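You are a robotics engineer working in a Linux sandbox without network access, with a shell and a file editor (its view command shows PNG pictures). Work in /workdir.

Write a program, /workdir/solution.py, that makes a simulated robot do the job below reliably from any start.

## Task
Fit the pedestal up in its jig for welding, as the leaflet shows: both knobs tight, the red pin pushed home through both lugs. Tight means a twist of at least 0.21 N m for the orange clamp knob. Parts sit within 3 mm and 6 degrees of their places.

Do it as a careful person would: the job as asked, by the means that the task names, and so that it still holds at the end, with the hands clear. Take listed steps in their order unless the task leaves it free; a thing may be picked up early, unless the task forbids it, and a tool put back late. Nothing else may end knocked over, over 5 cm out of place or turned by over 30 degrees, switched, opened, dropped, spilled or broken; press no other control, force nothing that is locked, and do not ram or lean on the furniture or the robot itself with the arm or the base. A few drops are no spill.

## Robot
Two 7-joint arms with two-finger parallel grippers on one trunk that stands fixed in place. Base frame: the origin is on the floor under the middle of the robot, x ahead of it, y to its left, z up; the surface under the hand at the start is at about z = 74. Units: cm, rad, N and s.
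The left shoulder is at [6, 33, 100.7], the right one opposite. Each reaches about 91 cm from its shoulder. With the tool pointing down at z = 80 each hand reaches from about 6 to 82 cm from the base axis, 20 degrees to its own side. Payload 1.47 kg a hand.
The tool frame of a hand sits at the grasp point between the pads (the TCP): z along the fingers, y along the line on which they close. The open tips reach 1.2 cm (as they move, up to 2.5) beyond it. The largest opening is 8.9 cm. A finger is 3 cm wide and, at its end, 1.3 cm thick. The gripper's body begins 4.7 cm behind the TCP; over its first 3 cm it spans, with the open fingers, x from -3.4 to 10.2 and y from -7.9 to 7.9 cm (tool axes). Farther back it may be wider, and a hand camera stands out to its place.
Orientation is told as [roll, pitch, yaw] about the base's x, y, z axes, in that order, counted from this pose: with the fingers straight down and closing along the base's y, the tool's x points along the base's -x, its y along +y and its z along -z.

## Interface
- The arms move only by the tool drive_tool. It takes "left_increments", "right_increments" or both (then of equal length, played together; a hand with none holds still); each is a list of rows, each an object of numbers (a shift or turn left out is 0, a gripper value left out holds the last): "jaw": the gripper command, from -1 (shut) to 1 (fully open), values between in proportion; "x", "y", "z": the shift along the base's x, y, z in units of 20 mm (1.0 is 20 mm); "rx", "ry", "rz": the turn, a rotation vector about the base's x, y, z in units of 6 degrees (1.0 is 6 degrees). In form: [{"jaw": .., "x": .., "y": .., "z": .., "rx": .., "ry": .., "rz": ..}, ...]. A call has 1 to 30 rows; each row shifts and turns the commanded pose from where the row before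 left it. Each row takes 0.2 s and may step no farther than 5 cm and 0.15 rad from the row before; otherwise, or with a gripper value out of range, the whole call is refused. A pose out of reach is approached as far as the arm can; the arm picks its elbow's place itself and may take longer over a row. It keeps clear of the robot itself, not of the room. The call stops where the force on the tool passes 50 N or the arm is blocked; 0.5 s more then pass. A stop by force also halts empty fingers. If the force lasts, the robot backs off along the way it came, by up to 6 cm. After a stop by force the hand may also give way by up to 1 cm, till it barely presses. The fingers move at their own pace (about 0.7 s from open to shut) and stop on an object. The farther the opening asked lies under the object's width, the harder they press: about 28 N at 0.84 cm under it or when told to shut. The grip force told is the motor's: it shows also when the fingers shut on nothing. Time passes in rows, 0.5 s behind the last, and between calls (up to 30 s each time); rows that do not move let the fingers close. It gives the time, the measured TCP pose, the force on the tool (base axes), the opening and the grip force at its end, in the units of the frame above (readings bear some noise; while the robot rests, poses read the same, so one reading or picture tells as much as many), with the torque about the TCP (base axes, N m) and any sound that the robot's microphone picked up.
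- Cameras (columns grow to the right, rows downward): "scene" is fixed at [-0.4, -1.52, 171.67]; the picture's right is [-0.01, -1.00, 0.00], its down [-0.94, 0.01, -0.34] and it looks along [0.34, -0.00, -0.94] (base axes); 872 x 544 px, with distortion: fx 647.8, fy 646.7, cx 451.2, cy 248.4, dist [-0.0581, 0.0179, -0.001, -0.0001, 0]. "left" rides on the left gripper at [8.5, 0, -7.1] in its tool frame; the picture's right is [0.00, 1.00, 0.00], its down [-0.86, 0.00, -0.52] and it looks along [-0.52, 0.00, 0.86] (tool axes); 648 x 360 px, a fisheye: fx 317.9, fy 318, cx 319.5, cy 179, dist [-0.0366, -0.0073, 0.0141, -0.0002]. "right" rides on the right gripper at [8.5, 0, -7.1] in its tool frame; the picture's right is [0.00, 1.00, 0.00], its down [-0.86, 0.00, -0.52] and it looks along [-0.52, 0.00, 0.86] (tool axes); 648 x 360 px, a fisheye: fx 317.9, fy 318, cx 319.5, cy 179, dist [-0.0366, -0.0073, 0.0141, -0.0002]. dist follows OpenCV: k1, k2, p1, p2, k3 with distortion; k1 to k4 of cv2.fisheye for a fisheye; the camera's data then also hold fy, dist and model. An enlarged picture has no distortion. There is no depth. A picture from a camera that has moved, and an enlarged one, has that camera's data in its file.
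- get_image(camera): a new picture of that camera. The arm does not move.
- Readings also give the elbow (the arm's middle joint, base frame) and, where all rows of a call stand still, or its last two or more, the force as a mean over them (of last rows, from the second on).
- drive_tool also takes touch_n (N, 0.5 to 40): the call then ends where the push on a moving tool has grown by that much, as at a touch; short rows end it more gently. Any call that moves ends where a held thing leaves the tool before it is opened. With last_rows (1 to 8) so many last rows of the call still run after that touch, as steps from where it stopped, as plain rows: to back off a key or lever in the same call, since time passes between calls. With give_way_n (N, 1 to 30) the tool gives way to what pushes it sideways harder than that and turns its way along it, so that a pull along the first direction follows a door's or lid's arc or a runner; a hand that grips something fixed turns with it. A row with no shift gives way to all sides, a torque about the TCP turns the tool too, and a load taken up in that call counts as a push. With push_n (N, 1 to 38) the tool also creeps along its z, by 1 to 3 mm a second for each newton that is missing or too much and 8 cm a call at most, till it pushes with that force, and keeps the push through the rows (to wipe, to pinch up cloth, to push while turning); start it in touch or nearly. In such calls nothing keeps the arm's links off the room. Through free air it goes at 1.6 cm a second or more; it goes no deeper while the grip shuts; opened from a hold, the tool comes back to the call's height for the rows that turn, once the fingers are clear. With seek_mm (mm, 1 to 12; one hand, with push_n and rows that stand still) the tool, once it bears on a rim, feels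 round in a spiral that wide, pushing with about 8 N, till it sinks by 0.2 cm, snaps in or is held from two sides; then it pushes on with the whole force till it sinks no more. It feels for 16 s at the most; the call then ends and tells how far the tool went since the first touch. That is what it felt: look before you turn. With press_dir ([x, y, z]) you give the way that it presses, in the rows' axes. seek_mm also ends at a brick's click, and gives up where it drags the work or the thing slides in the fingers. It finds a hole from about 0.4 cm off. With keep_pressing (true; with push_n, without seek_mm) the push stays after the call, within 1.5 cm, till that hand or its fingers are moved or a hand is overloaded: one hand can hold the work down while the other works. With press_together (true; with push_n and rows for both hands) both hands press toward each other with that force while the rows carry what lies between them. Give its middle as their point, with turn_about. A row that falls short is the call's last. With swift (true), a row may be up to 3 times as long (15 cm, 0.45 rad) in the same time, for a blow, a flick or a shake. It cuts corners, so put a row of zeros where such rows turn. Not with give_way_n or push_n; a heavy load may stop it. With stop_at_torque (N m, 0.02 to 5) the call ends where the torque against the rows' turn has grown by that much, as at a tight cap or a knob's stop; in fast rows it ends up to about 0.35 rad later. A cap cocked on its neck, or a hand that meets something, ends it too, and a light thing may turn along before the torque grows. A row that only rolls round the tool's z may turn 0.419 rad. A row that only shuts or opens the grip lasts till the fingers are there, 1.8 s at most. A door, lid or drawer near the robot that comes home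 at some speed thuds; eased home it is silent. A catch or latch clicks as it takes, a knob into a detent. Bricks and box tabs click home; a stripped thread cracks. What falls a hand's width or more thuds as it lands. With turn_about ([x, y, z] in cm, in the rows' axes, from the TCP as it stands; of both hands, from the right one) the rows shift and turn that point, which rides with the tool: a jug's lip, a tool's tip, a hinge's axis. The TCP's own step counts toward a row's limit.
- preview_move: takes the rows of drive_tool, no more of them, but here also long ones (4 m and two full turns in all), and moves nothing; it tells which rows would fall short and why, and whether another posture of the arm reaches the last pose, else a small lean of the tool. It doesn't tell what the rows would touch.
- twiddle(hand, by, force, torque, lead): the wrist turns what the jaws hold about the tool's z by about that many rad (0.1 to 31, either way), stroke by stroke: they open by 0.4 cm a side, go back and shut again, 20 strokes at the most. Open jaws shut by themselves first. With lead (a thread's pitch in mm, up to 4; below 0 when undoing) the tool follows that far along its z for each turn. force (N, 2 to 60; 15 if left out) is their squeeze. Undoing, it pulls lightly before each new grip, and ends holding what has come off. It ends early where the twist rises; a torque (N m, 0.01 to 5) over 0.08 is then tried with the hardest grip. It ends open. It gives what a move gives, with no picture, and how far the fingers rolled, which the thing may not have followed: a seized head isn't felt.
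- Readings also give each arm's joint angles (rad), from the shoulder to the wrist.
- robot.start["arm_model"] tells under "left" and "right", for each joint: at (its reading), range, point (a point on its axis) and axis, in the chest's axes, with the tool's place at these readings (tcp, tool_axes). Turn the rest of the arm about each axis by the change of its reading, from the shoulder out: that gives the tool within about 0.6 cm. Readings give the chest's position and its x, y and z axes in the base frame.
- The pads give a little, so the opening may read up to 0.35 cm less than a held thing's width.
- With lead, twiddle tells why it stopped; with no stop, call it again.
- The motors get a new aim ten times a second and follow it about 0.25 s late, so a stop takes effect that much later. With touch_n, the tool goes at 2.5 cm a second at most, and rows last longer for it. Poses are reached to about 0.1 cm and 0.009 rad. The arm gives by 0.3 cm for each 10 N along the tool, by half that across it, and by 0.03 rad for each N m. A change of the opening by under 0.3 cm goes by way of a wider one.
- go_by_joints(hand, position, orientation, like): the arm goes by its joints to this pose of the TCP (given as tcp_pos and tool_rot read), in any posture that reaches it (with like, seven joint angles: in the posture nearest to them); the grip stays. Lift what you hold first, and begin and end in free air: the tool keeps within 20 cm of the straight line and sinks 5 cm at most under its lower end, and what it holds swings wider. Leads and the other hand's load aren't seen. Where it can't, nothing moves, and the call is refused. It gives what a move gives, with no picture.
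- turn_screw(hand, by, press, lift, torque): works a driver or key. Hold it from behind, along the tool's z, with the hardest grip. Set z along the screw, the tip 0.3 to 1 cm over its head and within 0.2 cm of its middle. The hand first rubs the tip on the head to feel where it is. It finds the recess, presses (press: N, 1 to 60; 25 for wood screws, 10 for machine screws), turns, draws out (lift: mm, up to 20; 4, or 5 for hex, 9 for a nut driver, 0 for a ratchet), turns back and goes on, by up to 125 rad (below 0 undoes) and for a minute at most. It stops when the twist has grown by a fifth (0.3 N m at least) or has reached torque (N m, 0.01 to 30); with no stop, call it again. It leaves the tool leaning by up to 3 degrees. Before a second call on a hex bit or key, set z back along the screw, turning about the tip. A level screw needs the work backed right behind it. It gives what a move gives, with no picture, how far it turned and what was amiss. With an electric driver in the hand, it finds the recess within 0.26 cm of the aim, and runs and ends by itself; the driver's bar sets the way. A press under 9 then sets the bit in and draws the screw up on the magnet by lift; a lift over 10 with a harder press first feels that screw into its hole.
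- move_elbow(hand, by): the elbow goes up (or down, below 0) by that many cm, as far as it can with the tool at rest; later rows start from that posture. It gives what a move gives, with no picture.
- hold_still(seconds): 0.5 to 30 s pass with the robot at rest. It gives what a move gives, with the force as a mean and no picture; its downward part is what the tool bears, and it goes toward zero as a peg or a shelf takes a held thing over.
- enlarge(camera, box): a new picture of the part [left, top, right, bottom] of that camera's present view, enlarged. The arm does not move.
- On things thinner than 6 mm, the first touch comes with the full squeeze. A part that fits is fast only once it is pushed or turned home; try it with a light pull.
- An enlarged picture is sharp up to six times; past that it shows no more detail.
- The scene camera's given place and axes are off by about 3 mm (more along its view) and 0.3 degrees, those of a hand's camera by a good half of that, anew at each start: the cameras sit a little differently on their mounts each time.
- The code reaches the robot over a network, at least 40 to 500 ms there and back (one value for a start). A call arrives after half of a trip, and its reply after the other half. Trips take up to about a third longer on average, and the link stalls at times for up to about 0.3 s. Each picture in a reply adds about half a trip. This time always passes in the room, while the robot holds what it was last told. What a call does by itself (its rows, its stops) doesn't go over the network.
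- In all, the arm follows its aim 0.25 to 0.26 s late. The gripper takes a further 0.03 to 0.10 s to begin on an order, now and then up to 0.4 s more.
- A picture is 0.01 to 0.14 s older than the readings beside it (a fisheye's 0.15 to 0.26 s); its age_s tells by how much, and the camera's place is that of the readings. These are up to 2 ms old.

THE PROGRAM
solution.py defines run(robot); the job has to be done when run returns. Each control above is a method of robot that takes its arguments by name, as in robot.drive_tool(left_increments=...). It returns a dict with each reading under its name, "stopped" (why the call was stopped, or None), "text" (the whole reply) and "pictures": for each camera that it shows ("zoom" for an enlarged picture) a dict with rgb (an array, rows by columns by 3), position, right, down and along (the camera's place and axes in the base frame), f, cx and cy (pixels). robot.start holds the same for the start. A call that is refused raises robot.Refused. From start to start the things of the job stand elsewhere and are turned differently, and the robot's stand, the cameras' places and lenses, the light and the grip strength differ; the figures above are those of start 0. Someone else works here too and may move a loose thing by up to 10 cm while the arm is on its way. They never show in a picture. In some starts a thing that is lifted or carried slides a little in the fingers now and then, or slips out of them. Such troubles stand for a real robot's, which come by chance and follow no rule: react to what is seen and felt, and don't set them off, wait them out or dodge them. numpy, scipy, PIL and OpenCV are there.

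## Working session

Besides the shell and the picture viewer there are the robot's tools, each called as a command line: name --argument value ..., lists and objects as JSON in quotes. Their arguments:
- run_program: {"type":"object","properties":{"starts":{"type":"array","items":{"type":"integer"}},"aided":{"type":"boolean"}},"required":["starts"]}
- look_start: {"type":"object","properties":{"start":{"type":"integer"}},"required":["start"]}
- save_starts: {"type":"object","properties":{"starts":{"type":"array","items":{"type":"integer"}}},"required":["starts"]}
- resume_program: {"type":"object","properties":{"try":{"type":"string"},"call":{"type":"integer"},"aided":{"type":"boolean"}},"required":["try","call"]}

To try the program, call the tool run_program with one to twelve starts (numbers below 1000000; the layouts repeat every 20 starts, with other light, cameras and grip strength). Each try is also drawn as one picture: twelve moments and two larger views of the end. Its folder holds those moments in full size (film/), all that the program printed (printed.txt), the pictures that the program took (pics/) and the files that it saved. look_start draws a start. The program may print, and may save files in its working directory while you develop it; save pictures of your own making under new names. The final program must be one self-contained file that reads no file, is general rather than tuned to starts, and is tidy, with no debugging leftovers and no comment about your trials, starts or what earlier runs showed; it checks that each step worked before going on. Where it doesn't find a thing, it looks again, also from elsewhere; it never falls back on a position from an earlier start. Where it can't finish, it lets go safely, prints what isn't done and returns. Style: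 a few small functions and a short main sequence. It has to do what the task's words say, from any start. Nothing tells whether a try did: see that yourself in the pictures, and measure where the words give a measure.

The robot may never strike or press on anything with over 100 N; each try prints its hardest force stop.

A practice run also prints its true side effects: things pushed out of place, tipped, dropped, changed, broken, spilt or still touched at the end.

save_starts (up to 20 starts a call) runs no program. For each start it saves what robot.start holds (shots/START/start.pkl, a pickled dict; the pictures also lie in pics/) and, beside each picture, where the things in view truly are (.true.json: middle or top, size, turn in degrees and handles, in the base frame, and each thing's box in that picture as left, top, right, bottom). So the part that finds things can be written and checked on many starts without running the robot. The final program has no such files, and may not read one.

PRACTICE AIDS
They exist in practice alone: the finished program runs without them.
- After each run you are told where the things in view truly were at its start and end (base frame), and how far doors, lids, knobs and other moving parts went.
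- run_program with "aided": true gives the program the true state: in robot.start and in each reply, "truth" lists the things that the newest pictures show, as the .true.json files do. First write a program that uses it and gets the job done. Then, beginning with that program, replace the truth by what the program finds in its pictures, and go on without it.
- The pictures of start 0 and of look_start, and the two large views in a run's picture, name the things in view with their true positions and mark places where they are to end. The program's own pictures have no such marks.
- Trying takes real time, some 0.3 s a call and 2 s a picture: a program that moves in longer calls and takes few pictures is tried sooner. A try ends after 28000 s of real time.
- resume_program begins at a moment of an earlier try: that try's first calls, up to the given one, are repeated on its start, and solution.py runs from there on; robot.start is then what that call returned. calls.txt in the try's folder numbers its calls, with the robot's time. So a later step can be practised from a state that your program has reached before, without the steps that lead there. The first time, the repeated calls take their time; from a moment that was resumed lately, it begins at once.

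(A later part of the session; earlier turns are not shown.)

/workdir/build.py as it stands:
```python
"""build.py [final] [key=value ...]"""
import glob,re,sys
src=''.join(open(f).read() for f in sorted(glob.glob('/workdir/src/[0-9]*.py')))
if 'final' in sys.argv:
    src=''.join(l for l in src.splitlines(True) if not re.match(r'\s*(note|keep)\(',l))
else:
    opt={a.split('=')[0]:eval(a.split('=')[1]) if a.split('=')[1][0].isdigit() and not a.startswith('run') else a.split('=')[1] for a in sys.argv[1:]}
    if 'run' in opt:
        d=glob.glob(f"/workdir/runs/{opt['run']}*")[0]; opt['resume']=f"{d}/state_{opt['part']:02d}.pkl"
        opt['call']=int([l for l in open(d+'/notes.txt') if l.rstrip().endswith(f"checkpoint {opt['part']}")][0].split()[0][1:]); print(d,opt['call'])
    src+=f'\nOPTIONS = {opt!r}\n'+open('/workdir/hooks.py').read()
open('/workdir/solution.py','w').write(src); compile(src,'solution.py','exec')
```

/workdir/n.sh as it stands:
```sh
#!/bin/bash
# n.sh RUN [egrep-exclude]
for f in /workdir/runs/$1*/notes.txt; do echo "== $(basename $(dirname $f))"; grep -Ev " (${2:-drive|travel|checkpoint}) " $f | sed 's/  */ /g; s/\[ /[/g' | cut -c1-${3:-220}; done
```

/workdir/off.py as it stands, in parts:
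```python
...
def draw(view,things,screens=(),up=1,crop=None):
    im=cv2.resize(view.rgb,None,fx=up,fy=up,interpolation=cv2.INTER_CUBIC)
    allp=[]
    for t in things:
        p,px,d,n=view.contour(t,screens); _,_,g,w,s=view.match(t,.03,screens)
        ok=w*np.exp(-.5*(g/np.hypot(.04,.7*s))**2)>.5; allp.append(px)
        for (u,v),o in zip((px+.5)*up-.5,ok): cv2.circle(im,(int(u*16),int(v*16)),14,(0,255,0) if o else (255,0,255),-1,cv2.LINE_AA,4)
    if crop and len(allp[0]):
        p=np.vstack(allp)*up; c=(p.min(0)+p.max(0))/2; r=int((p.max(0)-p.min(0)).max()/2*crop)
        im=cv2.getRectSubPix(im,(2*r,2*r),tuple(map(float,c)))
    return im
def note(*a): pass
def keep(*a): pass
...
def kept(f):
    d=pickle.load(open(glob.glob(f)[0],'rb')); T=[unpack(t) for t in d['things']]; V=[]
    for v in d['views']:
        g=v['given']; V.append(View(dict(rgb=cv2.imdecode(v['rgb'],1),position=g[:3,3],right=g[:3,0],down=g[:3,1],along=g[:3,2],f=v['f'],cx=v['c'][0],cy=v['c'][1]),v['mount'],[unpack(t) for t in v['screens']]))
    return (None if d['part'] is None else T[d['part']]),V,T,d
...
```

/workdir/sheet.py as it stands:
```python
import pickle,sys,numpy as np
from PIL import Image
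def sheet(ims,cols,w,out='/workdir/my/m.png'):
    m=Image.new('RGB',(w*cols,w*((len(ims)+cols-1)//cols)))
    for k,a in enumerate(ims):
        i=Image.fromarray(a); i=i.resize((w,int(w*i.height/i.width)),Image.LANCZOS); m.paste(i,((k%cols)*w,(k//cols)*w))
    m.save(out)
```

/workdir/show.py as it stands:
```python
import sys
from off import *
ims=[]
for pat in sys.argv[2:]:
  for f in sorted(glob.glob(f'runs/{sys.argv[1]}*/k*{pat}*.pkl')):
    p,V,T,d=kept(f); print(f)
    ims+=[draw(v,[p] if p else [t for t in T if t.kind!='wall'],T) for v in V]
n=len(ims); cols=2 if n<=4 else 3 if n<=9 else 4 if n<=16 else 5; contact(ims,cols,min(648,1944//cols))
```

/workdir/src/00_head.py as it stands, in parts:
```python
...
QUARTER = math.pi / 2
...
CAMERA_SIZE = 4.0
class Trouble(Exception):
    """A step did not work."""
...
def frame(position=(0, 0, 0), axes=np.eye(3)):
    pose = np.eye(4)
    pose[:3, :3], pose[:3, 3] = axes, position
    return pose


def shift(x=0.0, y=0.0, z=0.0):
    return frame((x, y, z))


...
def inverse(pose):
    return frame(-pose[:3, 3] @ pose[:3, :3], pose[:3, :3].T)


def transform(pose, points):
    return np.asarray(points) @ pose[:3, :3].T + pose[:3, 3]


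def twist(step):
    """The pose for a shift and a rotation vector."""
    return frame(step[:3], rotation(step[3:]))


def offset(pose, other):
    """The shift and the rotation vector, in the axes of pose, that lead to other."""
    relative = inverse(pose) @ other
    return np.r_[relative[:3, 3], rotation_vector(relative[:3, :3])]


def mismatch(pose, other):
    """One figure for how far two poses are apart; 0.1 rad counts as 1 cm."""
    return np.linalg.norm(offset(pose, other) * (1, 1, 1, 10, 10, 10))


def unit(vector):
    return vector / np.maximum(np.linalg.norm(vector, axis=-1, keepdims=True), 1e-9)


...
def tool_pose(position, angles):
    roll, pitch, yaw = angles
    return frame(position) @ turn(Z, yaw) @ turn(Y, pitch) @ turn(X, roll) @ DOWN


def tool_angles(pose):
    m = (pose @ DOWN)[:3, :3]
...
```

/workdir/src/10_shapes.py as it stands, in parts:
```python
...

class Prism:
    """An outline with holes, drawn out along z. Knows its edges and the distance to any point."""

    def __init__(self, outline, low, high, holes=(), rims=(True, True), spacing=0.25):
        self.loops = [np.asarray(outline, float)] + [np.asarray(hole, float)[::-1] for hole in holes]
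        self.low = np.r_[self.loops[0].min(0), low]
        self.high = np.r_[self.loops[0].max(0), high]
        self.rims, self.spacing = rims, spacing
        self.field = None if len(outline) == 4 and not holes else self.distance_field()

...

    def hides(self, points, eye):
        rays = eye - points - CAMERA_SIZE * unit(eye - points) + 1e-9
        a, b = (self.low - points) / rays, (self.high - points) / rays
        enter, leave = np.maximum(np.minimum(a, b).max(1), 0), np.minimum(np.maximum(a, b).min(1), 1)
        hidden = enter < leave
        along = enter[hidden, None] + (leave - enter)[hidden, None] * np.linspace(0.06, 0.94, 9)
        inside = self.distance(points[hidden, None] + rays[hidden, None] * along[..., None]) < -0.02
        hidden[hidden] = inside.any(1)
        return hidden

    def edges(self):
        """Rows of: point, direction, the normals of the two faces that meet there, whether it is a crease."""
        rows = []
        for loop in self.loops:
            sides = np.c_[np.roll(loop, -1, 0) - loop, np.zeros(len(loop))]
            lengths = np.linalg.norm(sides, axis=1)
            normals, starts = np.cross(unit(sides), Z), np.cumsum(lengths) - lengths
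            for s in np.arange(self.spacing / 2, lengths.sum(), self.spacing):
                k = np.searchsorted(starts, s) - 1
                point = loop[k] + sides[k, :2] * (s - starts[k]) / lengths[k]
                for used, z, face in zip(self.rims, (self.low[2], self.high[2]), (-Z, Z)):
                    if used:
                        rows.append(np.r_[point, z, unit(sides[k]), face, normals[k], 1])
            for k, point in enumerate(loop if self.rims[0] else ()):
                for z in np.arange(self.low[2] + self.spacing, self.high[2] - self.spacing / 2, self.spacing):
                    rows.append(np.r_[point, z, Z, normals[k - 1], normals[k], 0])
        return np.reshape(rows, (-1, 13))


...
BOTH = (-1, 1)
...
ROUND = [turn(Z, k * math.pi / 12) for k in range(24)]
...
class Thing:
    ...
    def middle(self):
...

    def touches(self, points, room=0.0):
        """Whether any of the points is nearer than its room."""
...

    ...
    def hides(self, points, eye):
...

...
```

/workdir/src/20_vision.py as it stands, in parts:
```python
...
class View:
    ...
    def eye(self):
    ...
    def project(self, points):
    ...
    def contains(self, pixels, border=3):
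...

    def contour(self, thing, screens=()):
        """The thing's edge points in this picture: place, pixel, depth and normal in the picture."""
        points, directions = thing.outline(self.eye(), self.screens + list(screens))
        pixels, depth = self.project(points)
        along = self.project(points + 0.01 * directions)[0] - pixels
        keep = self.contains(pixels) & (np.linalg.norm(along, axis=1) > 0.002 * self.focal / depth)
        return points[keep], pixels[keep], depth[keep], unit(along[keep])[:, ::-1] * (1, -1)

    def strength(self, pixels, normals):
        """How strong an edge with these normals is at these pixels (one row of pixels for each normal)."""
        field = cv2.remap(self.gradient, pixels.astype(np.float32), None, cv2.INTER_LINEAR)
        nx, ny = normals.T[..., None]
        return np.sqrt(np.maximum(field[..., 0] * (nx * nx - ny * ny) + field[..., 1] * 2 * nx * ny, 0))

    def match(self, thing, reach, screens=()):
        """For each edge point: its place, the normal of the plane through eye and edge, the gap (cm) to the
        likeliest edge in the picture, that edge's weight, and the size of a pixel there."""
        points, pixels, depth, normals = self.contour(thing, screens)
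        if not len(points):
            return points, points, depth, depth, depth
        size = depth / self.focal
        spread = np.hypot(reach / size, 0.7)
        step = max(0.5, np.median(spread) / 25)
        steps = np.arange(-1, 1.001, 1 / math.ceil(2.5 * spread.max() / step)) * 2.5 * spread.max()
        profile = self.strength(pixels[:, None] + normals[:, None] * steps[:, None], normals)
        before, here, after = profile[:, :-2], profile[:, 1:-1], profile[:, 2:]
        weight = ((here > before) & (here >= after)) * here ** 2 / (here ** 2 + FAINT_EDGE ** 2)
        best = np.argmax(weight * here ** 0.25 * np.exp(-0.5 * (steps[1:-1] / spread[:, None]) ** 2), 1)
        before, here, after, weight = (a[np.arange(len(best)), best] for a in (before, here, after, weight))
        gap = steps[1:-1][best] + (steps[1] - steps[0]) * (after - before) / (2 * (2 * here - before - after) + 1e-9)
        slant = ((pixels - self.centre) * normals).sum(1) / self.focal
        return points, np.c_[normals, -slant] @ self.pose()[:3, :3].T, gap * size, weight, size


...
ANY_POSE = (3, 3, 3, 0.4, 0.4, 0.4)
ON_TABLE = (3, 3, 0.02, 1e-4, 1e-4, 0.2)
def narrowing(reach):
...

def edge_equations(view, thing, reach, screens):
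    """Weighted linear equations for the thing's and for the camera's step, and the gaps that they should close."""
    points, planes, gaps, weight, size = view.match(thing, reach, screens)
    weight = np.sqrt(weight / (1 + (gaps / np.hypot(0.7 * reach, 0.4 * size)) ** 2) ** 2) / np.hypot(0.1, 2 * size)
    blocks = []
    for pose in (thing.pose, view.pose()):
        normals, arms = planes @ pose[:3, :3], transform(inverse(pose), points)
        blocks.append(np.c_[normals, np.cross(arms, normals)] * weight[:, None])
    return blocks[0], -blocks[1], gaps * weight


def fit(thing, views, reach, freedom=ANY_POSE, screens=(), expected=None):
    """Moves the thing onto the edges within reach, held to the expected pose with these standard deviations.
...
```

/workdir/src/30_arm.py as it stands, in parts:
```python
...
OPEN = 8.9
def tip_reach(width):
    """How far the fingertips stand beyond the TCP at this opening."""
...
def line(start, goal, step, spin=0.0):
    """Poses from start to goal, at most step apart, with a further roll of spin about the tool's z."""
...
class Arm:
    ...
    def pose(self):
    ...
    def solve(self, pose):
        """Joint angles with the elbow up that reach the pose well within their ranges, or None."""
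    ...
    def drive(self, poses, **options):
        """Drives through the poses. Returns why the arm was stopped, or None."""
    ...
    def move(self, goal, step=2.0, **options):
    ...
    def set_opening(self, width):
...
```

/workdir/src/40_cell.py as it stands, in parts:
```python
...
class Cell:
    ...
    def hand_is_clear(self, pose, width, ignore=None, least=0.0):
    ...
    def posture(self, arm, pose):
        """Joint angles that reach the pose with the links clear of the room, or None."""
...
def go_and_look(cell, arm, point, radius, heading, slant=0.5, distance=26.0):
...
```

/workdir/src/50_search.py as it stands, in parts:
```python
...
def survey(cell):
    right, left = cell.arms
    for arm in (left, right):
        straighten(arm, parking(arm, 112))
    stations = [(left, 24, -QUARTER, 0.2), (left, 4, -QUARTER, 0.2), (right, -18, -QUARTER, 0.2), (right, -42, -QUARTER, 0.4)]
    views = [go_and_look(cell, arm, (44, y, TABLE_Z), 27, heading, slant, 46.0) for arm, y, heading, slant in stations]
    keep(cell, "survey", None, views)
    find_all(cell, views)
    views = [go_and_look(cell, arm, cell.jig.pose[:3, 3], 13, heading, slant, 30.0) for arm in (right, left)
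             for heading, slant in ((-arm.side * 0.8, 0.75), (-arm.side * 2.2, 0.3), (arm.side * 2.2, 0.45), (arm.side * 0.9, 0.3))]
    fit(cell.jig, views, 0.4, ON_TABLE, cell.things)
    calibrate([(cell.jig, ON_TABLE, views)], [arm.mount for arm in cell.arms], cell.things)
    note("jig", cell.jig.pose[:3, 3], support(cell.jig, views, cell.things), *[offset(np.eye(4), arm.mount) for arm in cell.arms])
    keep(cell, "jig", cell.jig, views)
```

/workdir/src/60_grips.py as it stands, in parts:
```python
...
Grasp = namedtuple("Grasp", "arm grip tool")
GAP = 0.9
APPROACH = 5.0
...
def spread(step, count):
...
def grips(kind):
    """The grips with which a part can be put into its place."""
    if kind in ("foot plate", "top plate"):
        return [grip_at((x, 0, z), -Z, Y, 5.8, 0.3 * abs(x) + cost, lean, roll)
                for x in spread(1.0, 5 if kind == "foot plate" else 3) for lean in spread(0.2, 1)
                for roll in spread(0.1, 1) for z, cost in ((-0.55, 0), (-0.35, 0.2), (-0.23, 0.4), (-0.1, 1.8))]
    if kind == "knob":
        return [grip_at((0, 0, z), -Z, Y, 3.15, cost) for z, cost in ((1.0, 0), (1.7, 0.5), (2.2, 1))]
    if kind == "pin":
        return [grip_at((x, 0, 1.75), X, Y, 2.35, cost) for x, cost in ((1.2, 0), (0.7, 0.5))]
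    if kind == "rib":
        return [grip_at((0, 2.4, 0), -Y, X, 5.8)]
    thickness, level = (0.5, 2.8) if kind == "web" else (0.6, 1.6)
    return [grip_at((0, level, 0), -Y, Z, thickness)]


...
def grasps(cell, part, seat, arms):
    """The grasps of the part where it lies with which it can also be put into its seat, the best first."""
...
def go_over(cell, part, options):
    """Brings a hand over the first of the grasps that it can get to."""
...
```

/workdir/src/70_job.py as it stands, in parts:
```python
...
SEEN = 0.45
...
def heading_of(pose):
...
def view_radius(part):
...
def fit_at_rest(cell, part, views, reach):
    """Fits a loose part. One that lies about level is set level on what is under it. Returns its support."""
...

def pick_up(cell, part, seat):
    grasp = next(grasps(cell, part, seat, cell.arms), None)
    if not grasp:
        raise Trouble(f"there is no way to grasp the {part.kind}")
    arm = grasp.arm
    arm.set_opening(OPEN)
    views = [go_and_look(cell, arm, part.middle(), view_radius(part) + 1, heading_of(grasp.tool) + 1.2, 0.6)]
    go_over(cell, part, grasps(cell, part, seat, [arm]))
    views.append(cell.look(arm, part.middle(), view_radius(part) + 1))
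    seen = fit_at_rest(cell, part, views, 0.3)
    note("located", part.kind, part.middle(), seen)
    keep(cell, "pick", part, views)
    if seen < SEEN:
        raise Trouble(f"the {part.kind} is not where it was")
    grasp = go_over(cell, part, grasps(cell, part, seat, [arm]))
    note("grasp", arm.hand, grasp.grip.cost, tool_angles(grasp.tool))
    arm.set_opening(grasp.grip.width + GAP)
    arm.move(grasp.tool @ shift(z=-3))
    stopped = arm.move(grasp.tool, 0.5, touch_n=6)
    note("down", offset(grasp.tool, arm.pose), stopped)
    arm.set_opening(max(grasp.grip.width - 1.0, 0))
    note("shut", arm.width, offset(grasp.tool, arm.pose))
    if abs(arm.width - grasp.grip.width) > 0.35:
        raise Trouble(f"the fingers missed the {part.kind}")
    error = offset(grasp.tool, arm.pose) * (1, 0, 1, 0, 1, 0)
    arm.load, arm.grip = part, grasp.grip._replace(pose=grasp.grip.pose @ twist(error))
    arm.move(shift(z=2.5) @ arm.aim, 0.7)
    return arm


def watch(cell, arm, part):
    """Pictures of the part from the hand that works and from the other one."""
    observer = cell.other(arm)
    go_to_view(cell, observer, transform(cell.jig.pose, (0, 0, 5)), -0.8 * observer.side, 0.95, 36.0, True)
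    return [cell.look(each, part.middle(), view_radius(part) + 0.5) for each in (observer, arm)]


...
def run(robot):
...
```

View /workdir/my/m.png

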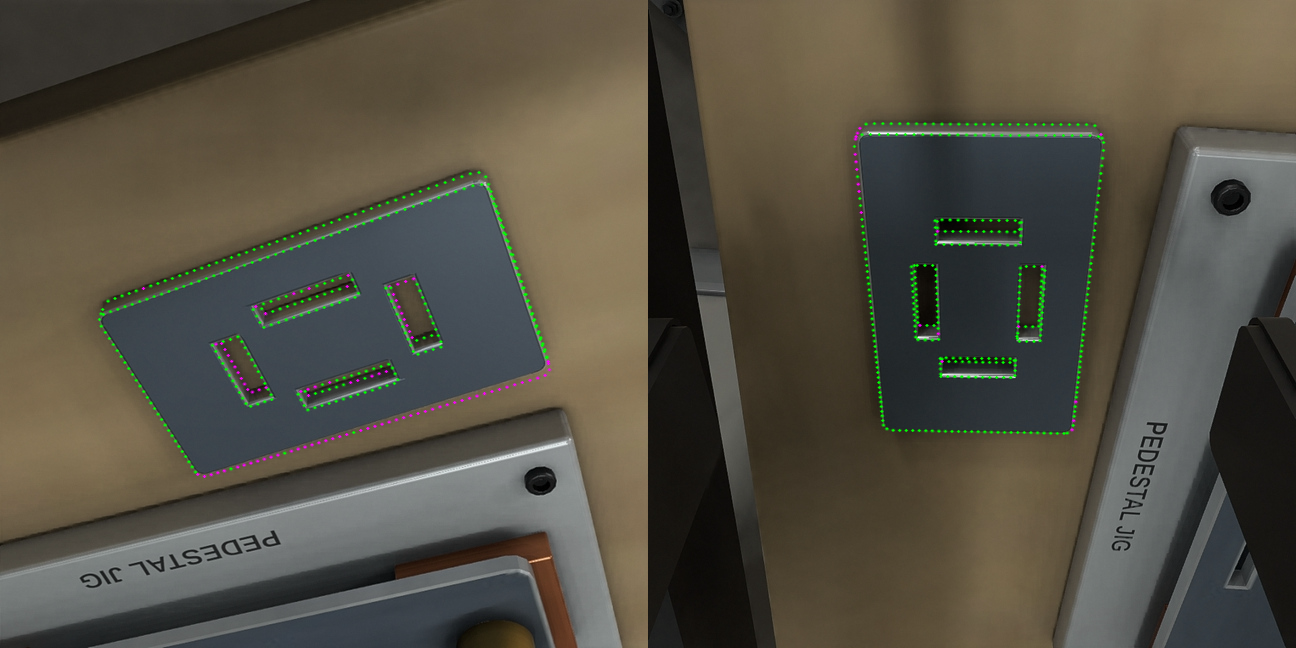

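```bash
cd /workdir && python3 - <<'E'
import re
s=open('src/70_job.py').read()
a=s.index('def pick_up('); b=s.index('def watch(')
s=s[:a]+'''def locate(cell, arm, part):
    """Measures a loose part from two sides."""
    heading = heading_of(arm.pose)
    arm.set_opening(OPEN)
    views = [go_and_look(cell, arm, part.middle(), view_radius(part) + 1, heading + change, slant, 24.0)
             for change, slant in ((1.2, 0.6), (0, 0.35))]
    seen = fit_at_rest(cell, part, views, 0.3)
    note("located", part.kind, part.middle(), seen)
    keep(cell, "pick", part, views)
    if seen < SEEN:
        raise Trouble(f"the {part.kind} is not where it was")


def way_to_room(cell, part):
    """The shortest free slide after which the fingers have room on all sides of the part."""
    points, others = part.points()[::4], [thing for thing in cell.things if thing is not part]
    for room, distance, heading in itertools.product((2.3, 1.2), (1.5, 2.5, 4, 6), ROUND[::2]):
        way = distance * heading[:3, 0]
        if not any(thing.touches(points + way, room) or thing.touches(points + way / 2, -0.2) for thing in others):
            return way
    raise Trouble(f"there is no room to grasp the {part.kind}")


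def drag_free(cell, arm, part):
    """Presses the shut fingertips on a part that is hemmed in and drags it out."""
    way = way_to_room(cell, part)
    touch = [tool_pose(part.middle() + (0.3 + tip_reach(0)) * Z, (0, 0, heading)) for heading in spread(QUARTER / 2, 4)]
    touch = [tool for tool in touch if cell.posture(arm, tool) is not None
             and all(cell.hand_is_clear(frame(share * way) @ tool, 0, part) for share in (0, 0.5, 1))]
    go_over(cell, part, (Grasp(arm, None, tool) for tool in sorted(touch, key=lambda tool: mismatch(tool, arm.pose))))
    arm.set_opening(0)
    arm.move(arm.aim @ shift(z=APPROACH + 0.5), 0.5, touch_n=3)
    arm.drive([arm.aim] * 4 + line(arm.aim, frame(way) @ arm.aim, 0.3), push_n=10)
    note("dragged", way, arm.pose[:3, 3], arm.readings[arm.hand + "_force"])
    arm.move(arm.aim @ shift(z=-APPROACH), 1.0)
    part.pose = frame(way) @ part.pose


def pick_up(cell, part, seat):
    grasp = next(grasps(cell, part, seat, cell.arms), None)
    arm = grasp.arm if grasp else cell.arms[int(part.middle()[1] > 0)]
    locate(cell, arm, part)
    if not next(grasps(cell, part, seat, [arm]), None):
        drag_free(cell, arm, part)
        locate(cell, arm, part)
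    grasp = go_over(cell, part, grasps(cell, part, seat, [arm]))
    note("grasp", arm.hand, grasp.grip.cost, tool_angles(grasp.tool))
    arm.set_opening(grasp.grip.width + GAP)
    arm.move(grasp.tool @ shift(z=-3))
    stopped = arm.move(grasp.tool, 0.5, touch_n=6)
    note("down", offset(grasp.tool, arm.pose), stopped)
    arm.set_opening(max(grasp.grip.width - 1.0, 0))
    note("shut", arm.width, offset(grasp.tool, arm.pose))
    if abs(arm.width - grasp.grip.width) > 0.35:
        raise Trouble(f"the fingers missed the {part.kind}")
    error = offset(grasp.tool, arm.pose) * (1, 0, 1, 0, 1, 0)
    arm.load, arm.grip = part, grasp.grip._replace(pose=grasp.grip.pose @ twist(error))
    arm.move(shift(z=2.5) @ arm.aim, 0.7)
    return arm


'''+s[b:]
open('src/70_job.py','w').write(s)
s=open('src/60_grips.py').read()
s=s.replace('((-0.55, 0), (-0.35, 0.2), (-0.23, 0.4), (-0.1, 1.8))','((-0.55, 0), (-0.35, 0.2), (-0.23, 0.4))')
open('src/60_grips.py','w').write(s)
E
python3 build.py run=013 part=7
```

```text
/workdir/runs/013_start2 311
```

resume_program --try "013_start2" --call 311

```text
start 2: the program ran to its end; ended at 829 s after 29 calls; force stops 0; side effects: none; picture: runs/015_start2/film.png
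truly, at the start (base frame, cm): long foot plate middle [39.6, 5.6, 75.3], turned -15.0 degrees; short top plate middle [27.2, -6.8, 74.3], turned -86.0 degrees; long web middle [52.5, 8.0, 77.5], turned -90.0 degrees; cross rib middle [52.5, -13.5, 76.9], turned -90.0 degrees; eye lug middle [52.5, -24.0, 76.8], turned -90.0 degrees; long web middle [52.5, -4.0, 77.5], turned -90.0 degrees; cross rib middle [52.5, -18.5, 76.9], turned -90.0 degrees; eye lug middle [52.5, -29.0, 76.8], turned -90.0 degrees; red gauge pin middle [40.4, -37.0, 76.4], turned 0.0 degrees; orange clamp knob middle [21.9, -22.6, 75.6], turned 101.0 degrees; orange clamp knob middle [31.4, -42.1, 75.6], turned 156.0 degrees; pedestal leaflet middle [71.3, -8.3, 87.3], turned -93.0 degrees
truly, at the end (base frame, cm): long foot plate middle [37.0, -13.0, 76.7], turned 90.0 degrees; short top plate middle [26.3, -5.9, 74.3], turned -86.0 degrees; long web middle [35.6, -13.0, 79.5], turned -90.0 degrees; cross rib middle [37.0, -9.6, 79.5], turned -89.0 degrees; eye lug middle [52.5, -24.0, 76.8], turned -90.0 degrees; long web middle [38.4, -13.0, 79.5], turned -90.0 degrees; cross rib middle [37.0, -16.4, 79.5], turned -90.0 degrees; eye lug middle [52.5, -29.0, 76.8], turned -90.0 degrees; red gauge pin middle [40.4, -37.0, 76.4], turned 0.0 degrees; orange clamp knob middle [37.0, -21.0, 78.6], turned -129.0 degrees; orange clamp knob middle [37.0, -5.0, 78.6], turned -137.0 degrees
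 pick_up(cell, part, seat)
  File "solution.py", line 916, in pick_up
    grasp = go_over(cell, part, grasps(cell, part, seat, [arm]))
  File "solution.py", line 815, in go_over
    raise Trouble(f"there is no way to grasp the {part.kind}")
<run_path>.Trouble: there is no way to grasp the top plate
```

```bash
cd /workdir && ./n.sh 015 "preview|drive|travel" 250 | head -20
```

```text
== 015_start2
#311 t783 c1 checkpoint 7
#325 t804 c3 rise [0.02]
#325 t804 c3 located top plate [27.147 -6.807 74.302] 0.745
#330 t816 c3 dragged [-1.299 0.75 0. ] [26.32 -5.86 77.02] [4.1 -2.6 9.6]
#340 t828 c4 located top plate [26.112 -5.889 74.164] 0.665
#340 t828 c4 EXC Traceback (most recent call last): | File "solution.py", line 1074, in run | _run(robot); note("END") | ~~~~^^^^^^^ | File "solution.py", line 995, in run | fit_part(cell, kind, place) | ~~~~~~~~^^^^^^^^^^^^^^^^^^^ | File "solution.p
```

```bash
cd /workdir && python3 show.py 015 pick
```

```text
runs/015_start2/k001_pick_top.pkl
runs/015_start2/k002_pick_top.pkl
```

View /workdir/my/m.png

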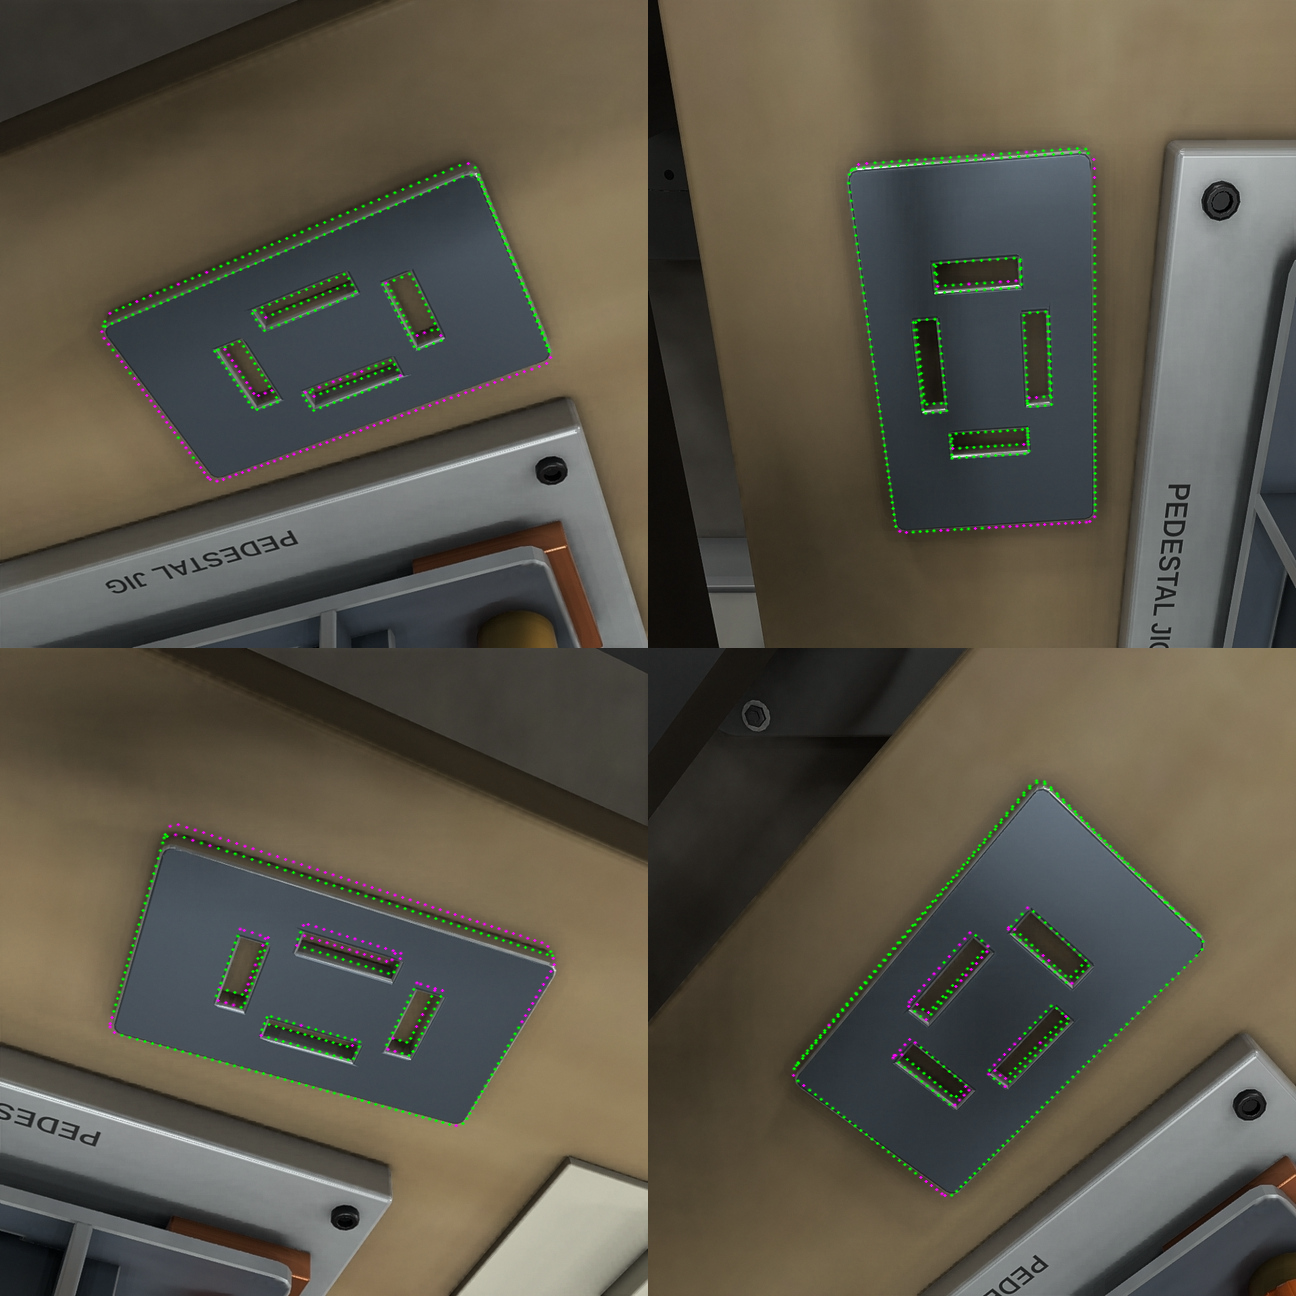

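```bash
cd /workdir && cat > t7.py <<'E'
from off import *
import cProfile,pstats
rng=np.random.default_rng(0)
def refit(thing,views,reach,freedom=ANY_POSE,screens=()):
    expected=thing.pose
    best=(fit(thing,views,reach,freedom,screens),thing.pose)
    sizes=np.minimum(np.array(freedom)*1.0,[reach]*3+[reach/3]*3)
    for k in range(6):
        for s in BOTH:
            if sizes[k]<(.1 if k<3 else .04): continue
            thing.pose=best[1]@twist(np.eye(6)[k]*s*sizes[k]*1.3)
            q=fit(thing,views,reach/2,freedom,screens,expected)
            if q>best[0]+.005: best=(q,thing.pose)
    thing.pose=best[1]; return best[0]
for f in ('runs/015*/k002*','runs/015*/k001*','runs/014*/k001*'):
    p,V,T,d=kept(f); p0=p.pose.copy()
    t=time.time(); q=refit(p,V,.3,screens=T); print(f,q,p.pose[:3,3],p.pose[2,:3],time.time()-t); g=p.pose.copy()
    for i in range(5):
        e=twist(rng.normal(size=6)*[.35,.35,.25,.04,.04,.04])
        p.pose=g@e; q1=fit(p,V,.3,screens=T); a=offset(g,p.pose)
        p.pose=g@e; q2=refit(p,V,.3,screens=T); print('  %.2f %.2f'%(q1,q2),np.abs(a[:3]).max().round(2),offset(g,p.pose))
cProfile.run('fit(p,V,.3,screens=T)','/tmp/p'); pstats.Stats('/tmp/p').sort_stats('cumtime').print_stats(8)
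E
python3 t7.py | cut -c1-150
```

```text
runs/015*/k002* 0.8395820981188852 [26.209 -5.89  74.226] [-0.005 -0.031  1.   ] 7.4553117752075195
  0.84 0.84 0.0 [0.003 0.004 0.001 0.004 0.    0.   ]
  0.39 0.83 0.32 [-0.024 -0.023 -0.041  0.038 -0.007 -0.003]
  0.49 0.83 0.69 [-0.074  0.013 -0.015  0.002 -0.021 -0.011]
  0.57 0.84 0.09 [-0.024  0.032 -0.085  0.027 -0.017 -0.004]
  0.80 0.84 0.08 [0.003 0.002 0.    0.001 0.001 0.   ]
runs/015*/k001* 0.8451727227207315 [27.149 -6.843 74.145] [-0.007  0.009  1.   ] 5.316125392913818
  0.84 0.85 0.05 [-0.011 -0.    -0.002  0.003 -0.002 -0.001]
  0.83 0.84 0.04 [-0.023  0.001  0.077 -0.042  0.002 -0.   ]
  0.32 0.85 0.39 [-0.002  0.     0.015 -0.007  0.002 -0.   ]
  0.22 0.85 0.57 [-0.    -0.002  0.014 -0.005  0.002  0.001]
  0.79 0.83 0.14 [-0.063 -0.001  0.022 -0.006 -0.007 -0.002]
runs/014*/k001* 0.8319615734331023 [27.123 -6.798 74.229] [-0.012 -0.009  1.   ] 7.098820447921753
  0.84 0.84 0.02 [ 0.003 -0.02  -0.009  0.007 -0.003  0.007]
  0.19 0.81 0.47 [-0.008  0.026  0.034 -0.004 -0.004  0.006]
  0.55 0.83 0.36 [-0.002  0.013  0.006 -0.019 -0.009  0.004]
  0.37 0.84 0.63 [ 0.006  0.054 -0.065 -0.019 -0.005  0.006]
  0.53 0.84 0.16 [ 0.009  0.049 -0.106  0.009 -0.014  0.005]
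Mon Dec 21 08:43:46 2026    /tmp/p

         109559 function calls in 0.724 seconds

   Ordered by: cumulative time
   List reduced from 150 to 8 due to restriction <8>

   ncalls  tottime  percall  cumtime  percall filename:lineno(function)
        1    0.000    0.000    0.724    0.724 {built-in method builtins.exec}
        1    0.000    0.000    0.724    0.724 <string>:1(<module>)
        1    0.001    0.001    0.724    0.724 <string>:390(fit)
       22    0.031    0.001    0.704    0.032 <string>:350(match)
       20    0.003    0.000    0.673    0.034 <string>:379(edge_equations)
       22    0.002    0.000    0.645    0.029 <string>:336(contour)
       22    0.016    0.001    0.637    0.029 <string>:283(outline)
      418    0.008    0.000    0.618    0.001 <string>:278(hides)
```

```bash
cd /workdir && python3 - <<'E'
s=open('src/10_shapes.py').read()
old=s[s.index('    def hides(self, points, eye):\n        rays = eye - points - CAMERA'):s.index('    def edges(self):')]
s=s.replace(old,'''    def hides(self, points, rays):
        hidden, enter, leave = crossing(self, points, rays)
        if hidden.any():
            along = enter[hidden, None] + (leave - enter)[hidden, None] * np.linspace(0.06, 0.94, 9)
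            inside = self.distance(points[hidden, None] + rays[hidden, None] * along[..., None]) < -0.02
            hidden[hidden] = inside.any(1)
        return hidden

''')
s=s.replace('''class Prism:
''','''def crossing(box, points, rays):
    """Which rays cross the box, and at what share of their length they enter and leave it."""
    a, b = (box.low - points) / rays, (box.high - points) / rays
    enter, leave = np.maximum(np.minimum(a, b).max(1), 0), np.minimum(np.maximum(a, b).min(1), 1)
    return enter < leave, enter, leave


class Prism:
''')
old=s[s.index('    def hides(self, points, eye):\n        back'):]
s=s.replace(old,'''    def hides(self, points, eye):
        points, eye = (transform(inverse(self.pose), p) for p in (points, eye))
        rays = eye - points - CAMERA_SIZE * unit(eye - points) + 1e-9
        hidden = crossing(self.shape, points, rays)[0]
        if hidden.any():
            hidden[hidden] = np.any([prism.hides(points[hidden], rays[hidden]) for prism in self.shape.prisms], 0)
        return hidden

    def outline(self, eye, screens=()):
        """The shape's edges that show from eye."""
        edges = self.shape.edges
        rays = transform(inverse(self.pose), eye) - edges[:, :3]
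        first, second = ((rays * edges[:, k:k + 3]).sum(1) > 0 for k in (6, 9))
        edges = edges[np.where(edges[:, 12] > 0, first | second, first != second)]
        for thing in {self, *screens}:
            edges = edges[~thing.hides(transform(self.pose, edges[:, :3]), eye)]
        return edges

''')
open('src/10_shapes.py','w').write(s)

s=open('src/20_vision.py').read()
a=s.index('    def contour('); b=s.index('    def strength(')
s=s[:a]+'''    def contour(self, pose, edges):
        """The edge points in this picture: place, pixel, depth and normal in the picture."""
        points = transform(pose, edges[:, :3])
        pixels, depth = self.project(points)
        along = self.project(points + 0.01 * edges[:, 3:6] @ pose[:3, :3].T)[0] - pixels
        used = self.contains(pixels) & (np.linalg.norm(along, axis=1) > 0.002 * self.focal / depth)
        return points[used], pixels[used], depth[used], unit(along[used])[:, ::-1] * (1, -1)

'''+s[b:]
s=s.replace('def match(self, thing, reach, screens=()):','def match(self, pose, edges, reach):').replace('self.contour(thing, screens)','self.contour(pose, edges)')
a=s.index('def edge_equations(')
s=s[:a]+'''def sights(thing, views, screens):
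    """Each view with the thing's edges that it shows."""
    return [(view, thing.outline(view.eye(), view.screens + list(screens))) for view in views]


def edge_equations(pose, view, edges, reach):
    """Weighted linear equations for the thing's and for the camera's step, and the gaps that they should close."""
    points, planes, gaps, weight, size = view.match(pose, edges, reach)
    weight = np.sqrt(weight / (1 + (gaps / np.hypot(0.7 * reach, 0.4 * size)) ** 2) ** 2) / np.hypot(0.1, 2 * size)
    blocks = []
    for moved in (pose, view.pose()):
        normals, arms = planes @ moved[:3, :3], transform(inverse(moved), points)
        blocks.append(np.c_[normals, np.cross(arms, normals)] * weight[:, None])
    return blocks[0], -blocks[1], gaps * weight


def snap(pose, seen, reach, expected, freedom):
    """The nearest pose that lies on the pictures' edges, held to the expected one with these standard deviations."""
    prior = np.diag(1 / np.asarray(freedom, float))
    for scale in narrowing(reach):
        rows, _, gaps = map(np.concatenate, zip(*[edge_equations(pose, *sight, scale) for sight in seen]))
        rows, gaps = np.vstack([rows, prior]), np.r_[gaps, prior @ offset(pose, expected)]
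        pose = pose @ twist(np.linalg.solve(rows.T @ rows, rows.T @ gaps))
    return pose


def agreement(pose, seen):
    """The share of the edges in sight that the pictures confirm."""
    _, _, gaps, weight, size = map(np.concatenate, zip(*[view.match(pose, edges, 0.03) for view, edges in seen]))
    return (weight * np.exp(-0.5 * (gaps / np.hypot(0.04, 0.7 * size)) ** 2)).sum() / max(len(gaps), 40)


def support(thing, views, screens=()):
    return agreement(thing.pose, sights(thing, views, screens))


def fit(thing, views, reach, freedom=ANY_POSE, screens=()):
    """Moves the thing onto the edges within reach, trying each way out of a false match. Returns its support."""
    expected = thing.pose
    thing.pose = snap(expected, sights(thing, views, screens), reach, expected, freedom)
    seen = sights(thing, views, screens)
    best = agreement(thing.pose, seen)
    sizes = 1.3 * reach * np.r_[1, 1, 1, [1 / 3] * 3]
    for kick, sign in itertools.product(np.diag(sizes)[sizes < 2 * np.asarray(freedom)], BOTH):
        pose = snap(thing.pose @ twist(sign * kick), seen, reach / 2, expected, freedom)
        share = agreement(pose, seen)
        if share > best + 0.015:
            thing.pose, best = pose, share
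    return support(thing, views, screens)


def calibrate(thing, views, mounts, screens):
    """Refines the cameras' mounts together with the pose of a thing that stands on the table."""
    deviations = np.concatenate([ON_TABLE] + [[0.2] * 3 + [0.004] * 3] * len(mounts))
    seen = sights(thing, views, screens)
    for scale in narrowing(0.25) + [0.03] * 3:
        matrix = np.diag(1 / deviations ** 2)
        vector = matrix @ np.concatenate([np.zeros(6)] + [offset(mount, np.eye(4)) for mount in mounts])
        for view, edges in seen:
            of_thing, of_camera, gaps = edge_equations(thing.pose, view, edges, scale)
            rows = np.hstack([of_thing] + [of_camera * (mount is view.mount) for mount in mounts])
            matrix, vector = matrix + rows.T @ rows, vector + rows.T @ gaps
        for pose, step in zip([thing.pose] + mounts, np.linalg.solve(matrix, vector).reshape(-1, 6)):
            pose[:] = pose @ twist(step)

'''
open('src/20_vision.py','w').write(s)
s=open('src/50_search.py').read()
s=s.replace('calibrate([(cell.jig, ON_TABLE, views)], [arm.mount for arm in cell.arms], cell.things)','calibrate(cell.jig, views, [arm.mount for arm in cell.arms], cell.things)')
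open('src/50_search.py','w').write(s)
s=open('off.py').read()
s=s.replace('p,px,d,n=view.contour(t,screens); _,_,g,w,s=view.match(t,.03,screens)','e=sights(t,[view],screens)[0][1]; p,px,d,n=view.contour(t.pose,e); _,_,g,w,s=view.match(t.pose,e,.03)')
open('off.py','w').write(s)
E
cat > t7.py <<'E'
from off import *
import cProfile,pstats
rng=np.random.default_rng(0)
for f in ('runs/015*/k002*','runs/015*/k001*','runs/014*/k001*'):
    p,V,T,d=kept(f); p0=p.pose.copy()
    t=time.time(); q=fit(p,V,.3,screens=T); print(f,q,p.pose[:3,3],p.pose[2,:3],time.time()-t); g=p.pose.copy()
    for i in range(5):
        e=twist(rng.normal(size=6)*[.35,.35,.25,.04,.04,.04])
        p.pose=g@e; q1=fit(p,V,.3,screens=T); print('  %.2f'%(q1),offset(g,p.pose))
E
python3 t7.py | cut -c1-150
```

```text
runs/015*/k002* 0.83011860760303 [26.178 -5.891 74.204] [-0.008  0.002  1.   ] 0.8965587615966797
  0.84 [-0.017  0.035  0.011 -0.034 -0.013 -0.006]
  0.85 [-0.025  0.048 -0.002 -0.026 -0.012 -0.006]
  0.84 [-0.032  0.061 -0.055 -0.004 -0.013 -0.005]
  0.84 [-0.021  0.058 -0.051 -0.003 -0.014 -0.005]
  0.84 [ 0.005  0.033  0.022 -0.031 -0.002 -0.002]
runs/015*/k001* 0.8453288047437665 [27.149 -6.843 74.145] [-0.007  0.009  1.   ] 0.6057279109954834
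  0.84 [-0.051  0.001  0.016 -0.005 -0.004 -0.001]
  0.83 [-0.034  0.002  0.031 -0.011 -0.004 -0.   ]
  0.84 [-0.018 -0.     0.093 -0.038 -0.003 -0.002]
  0.84 [-0.022  0.005  0.078 -0.039  0.001 -0.   ]
  0.82 [-0.072 -0.013  0.042 -0.009 -0.01  -0.006]
runs/014*/k001* 0.8318284169637918 [27.123 -6.798 74.229] [-0.012 -0.009  1.   ] 0.5258538722991943
  0.84 [ 0.003 -0.02  -0.009  0.007 -0.003  0.007]
  0.81 [-0.008  0.026  0.031 -0.005 -0.003  0.006]
  0.83 [-0.002  0.014  0.005 -0.019 -0.009  0.004]
  0.84 [ 0.006  0.054 -0.066 -0.019 -0.005  0.006]
  0.84 [ 0.008  0.049 -0.107  0.01  -0.013  0.005]
```

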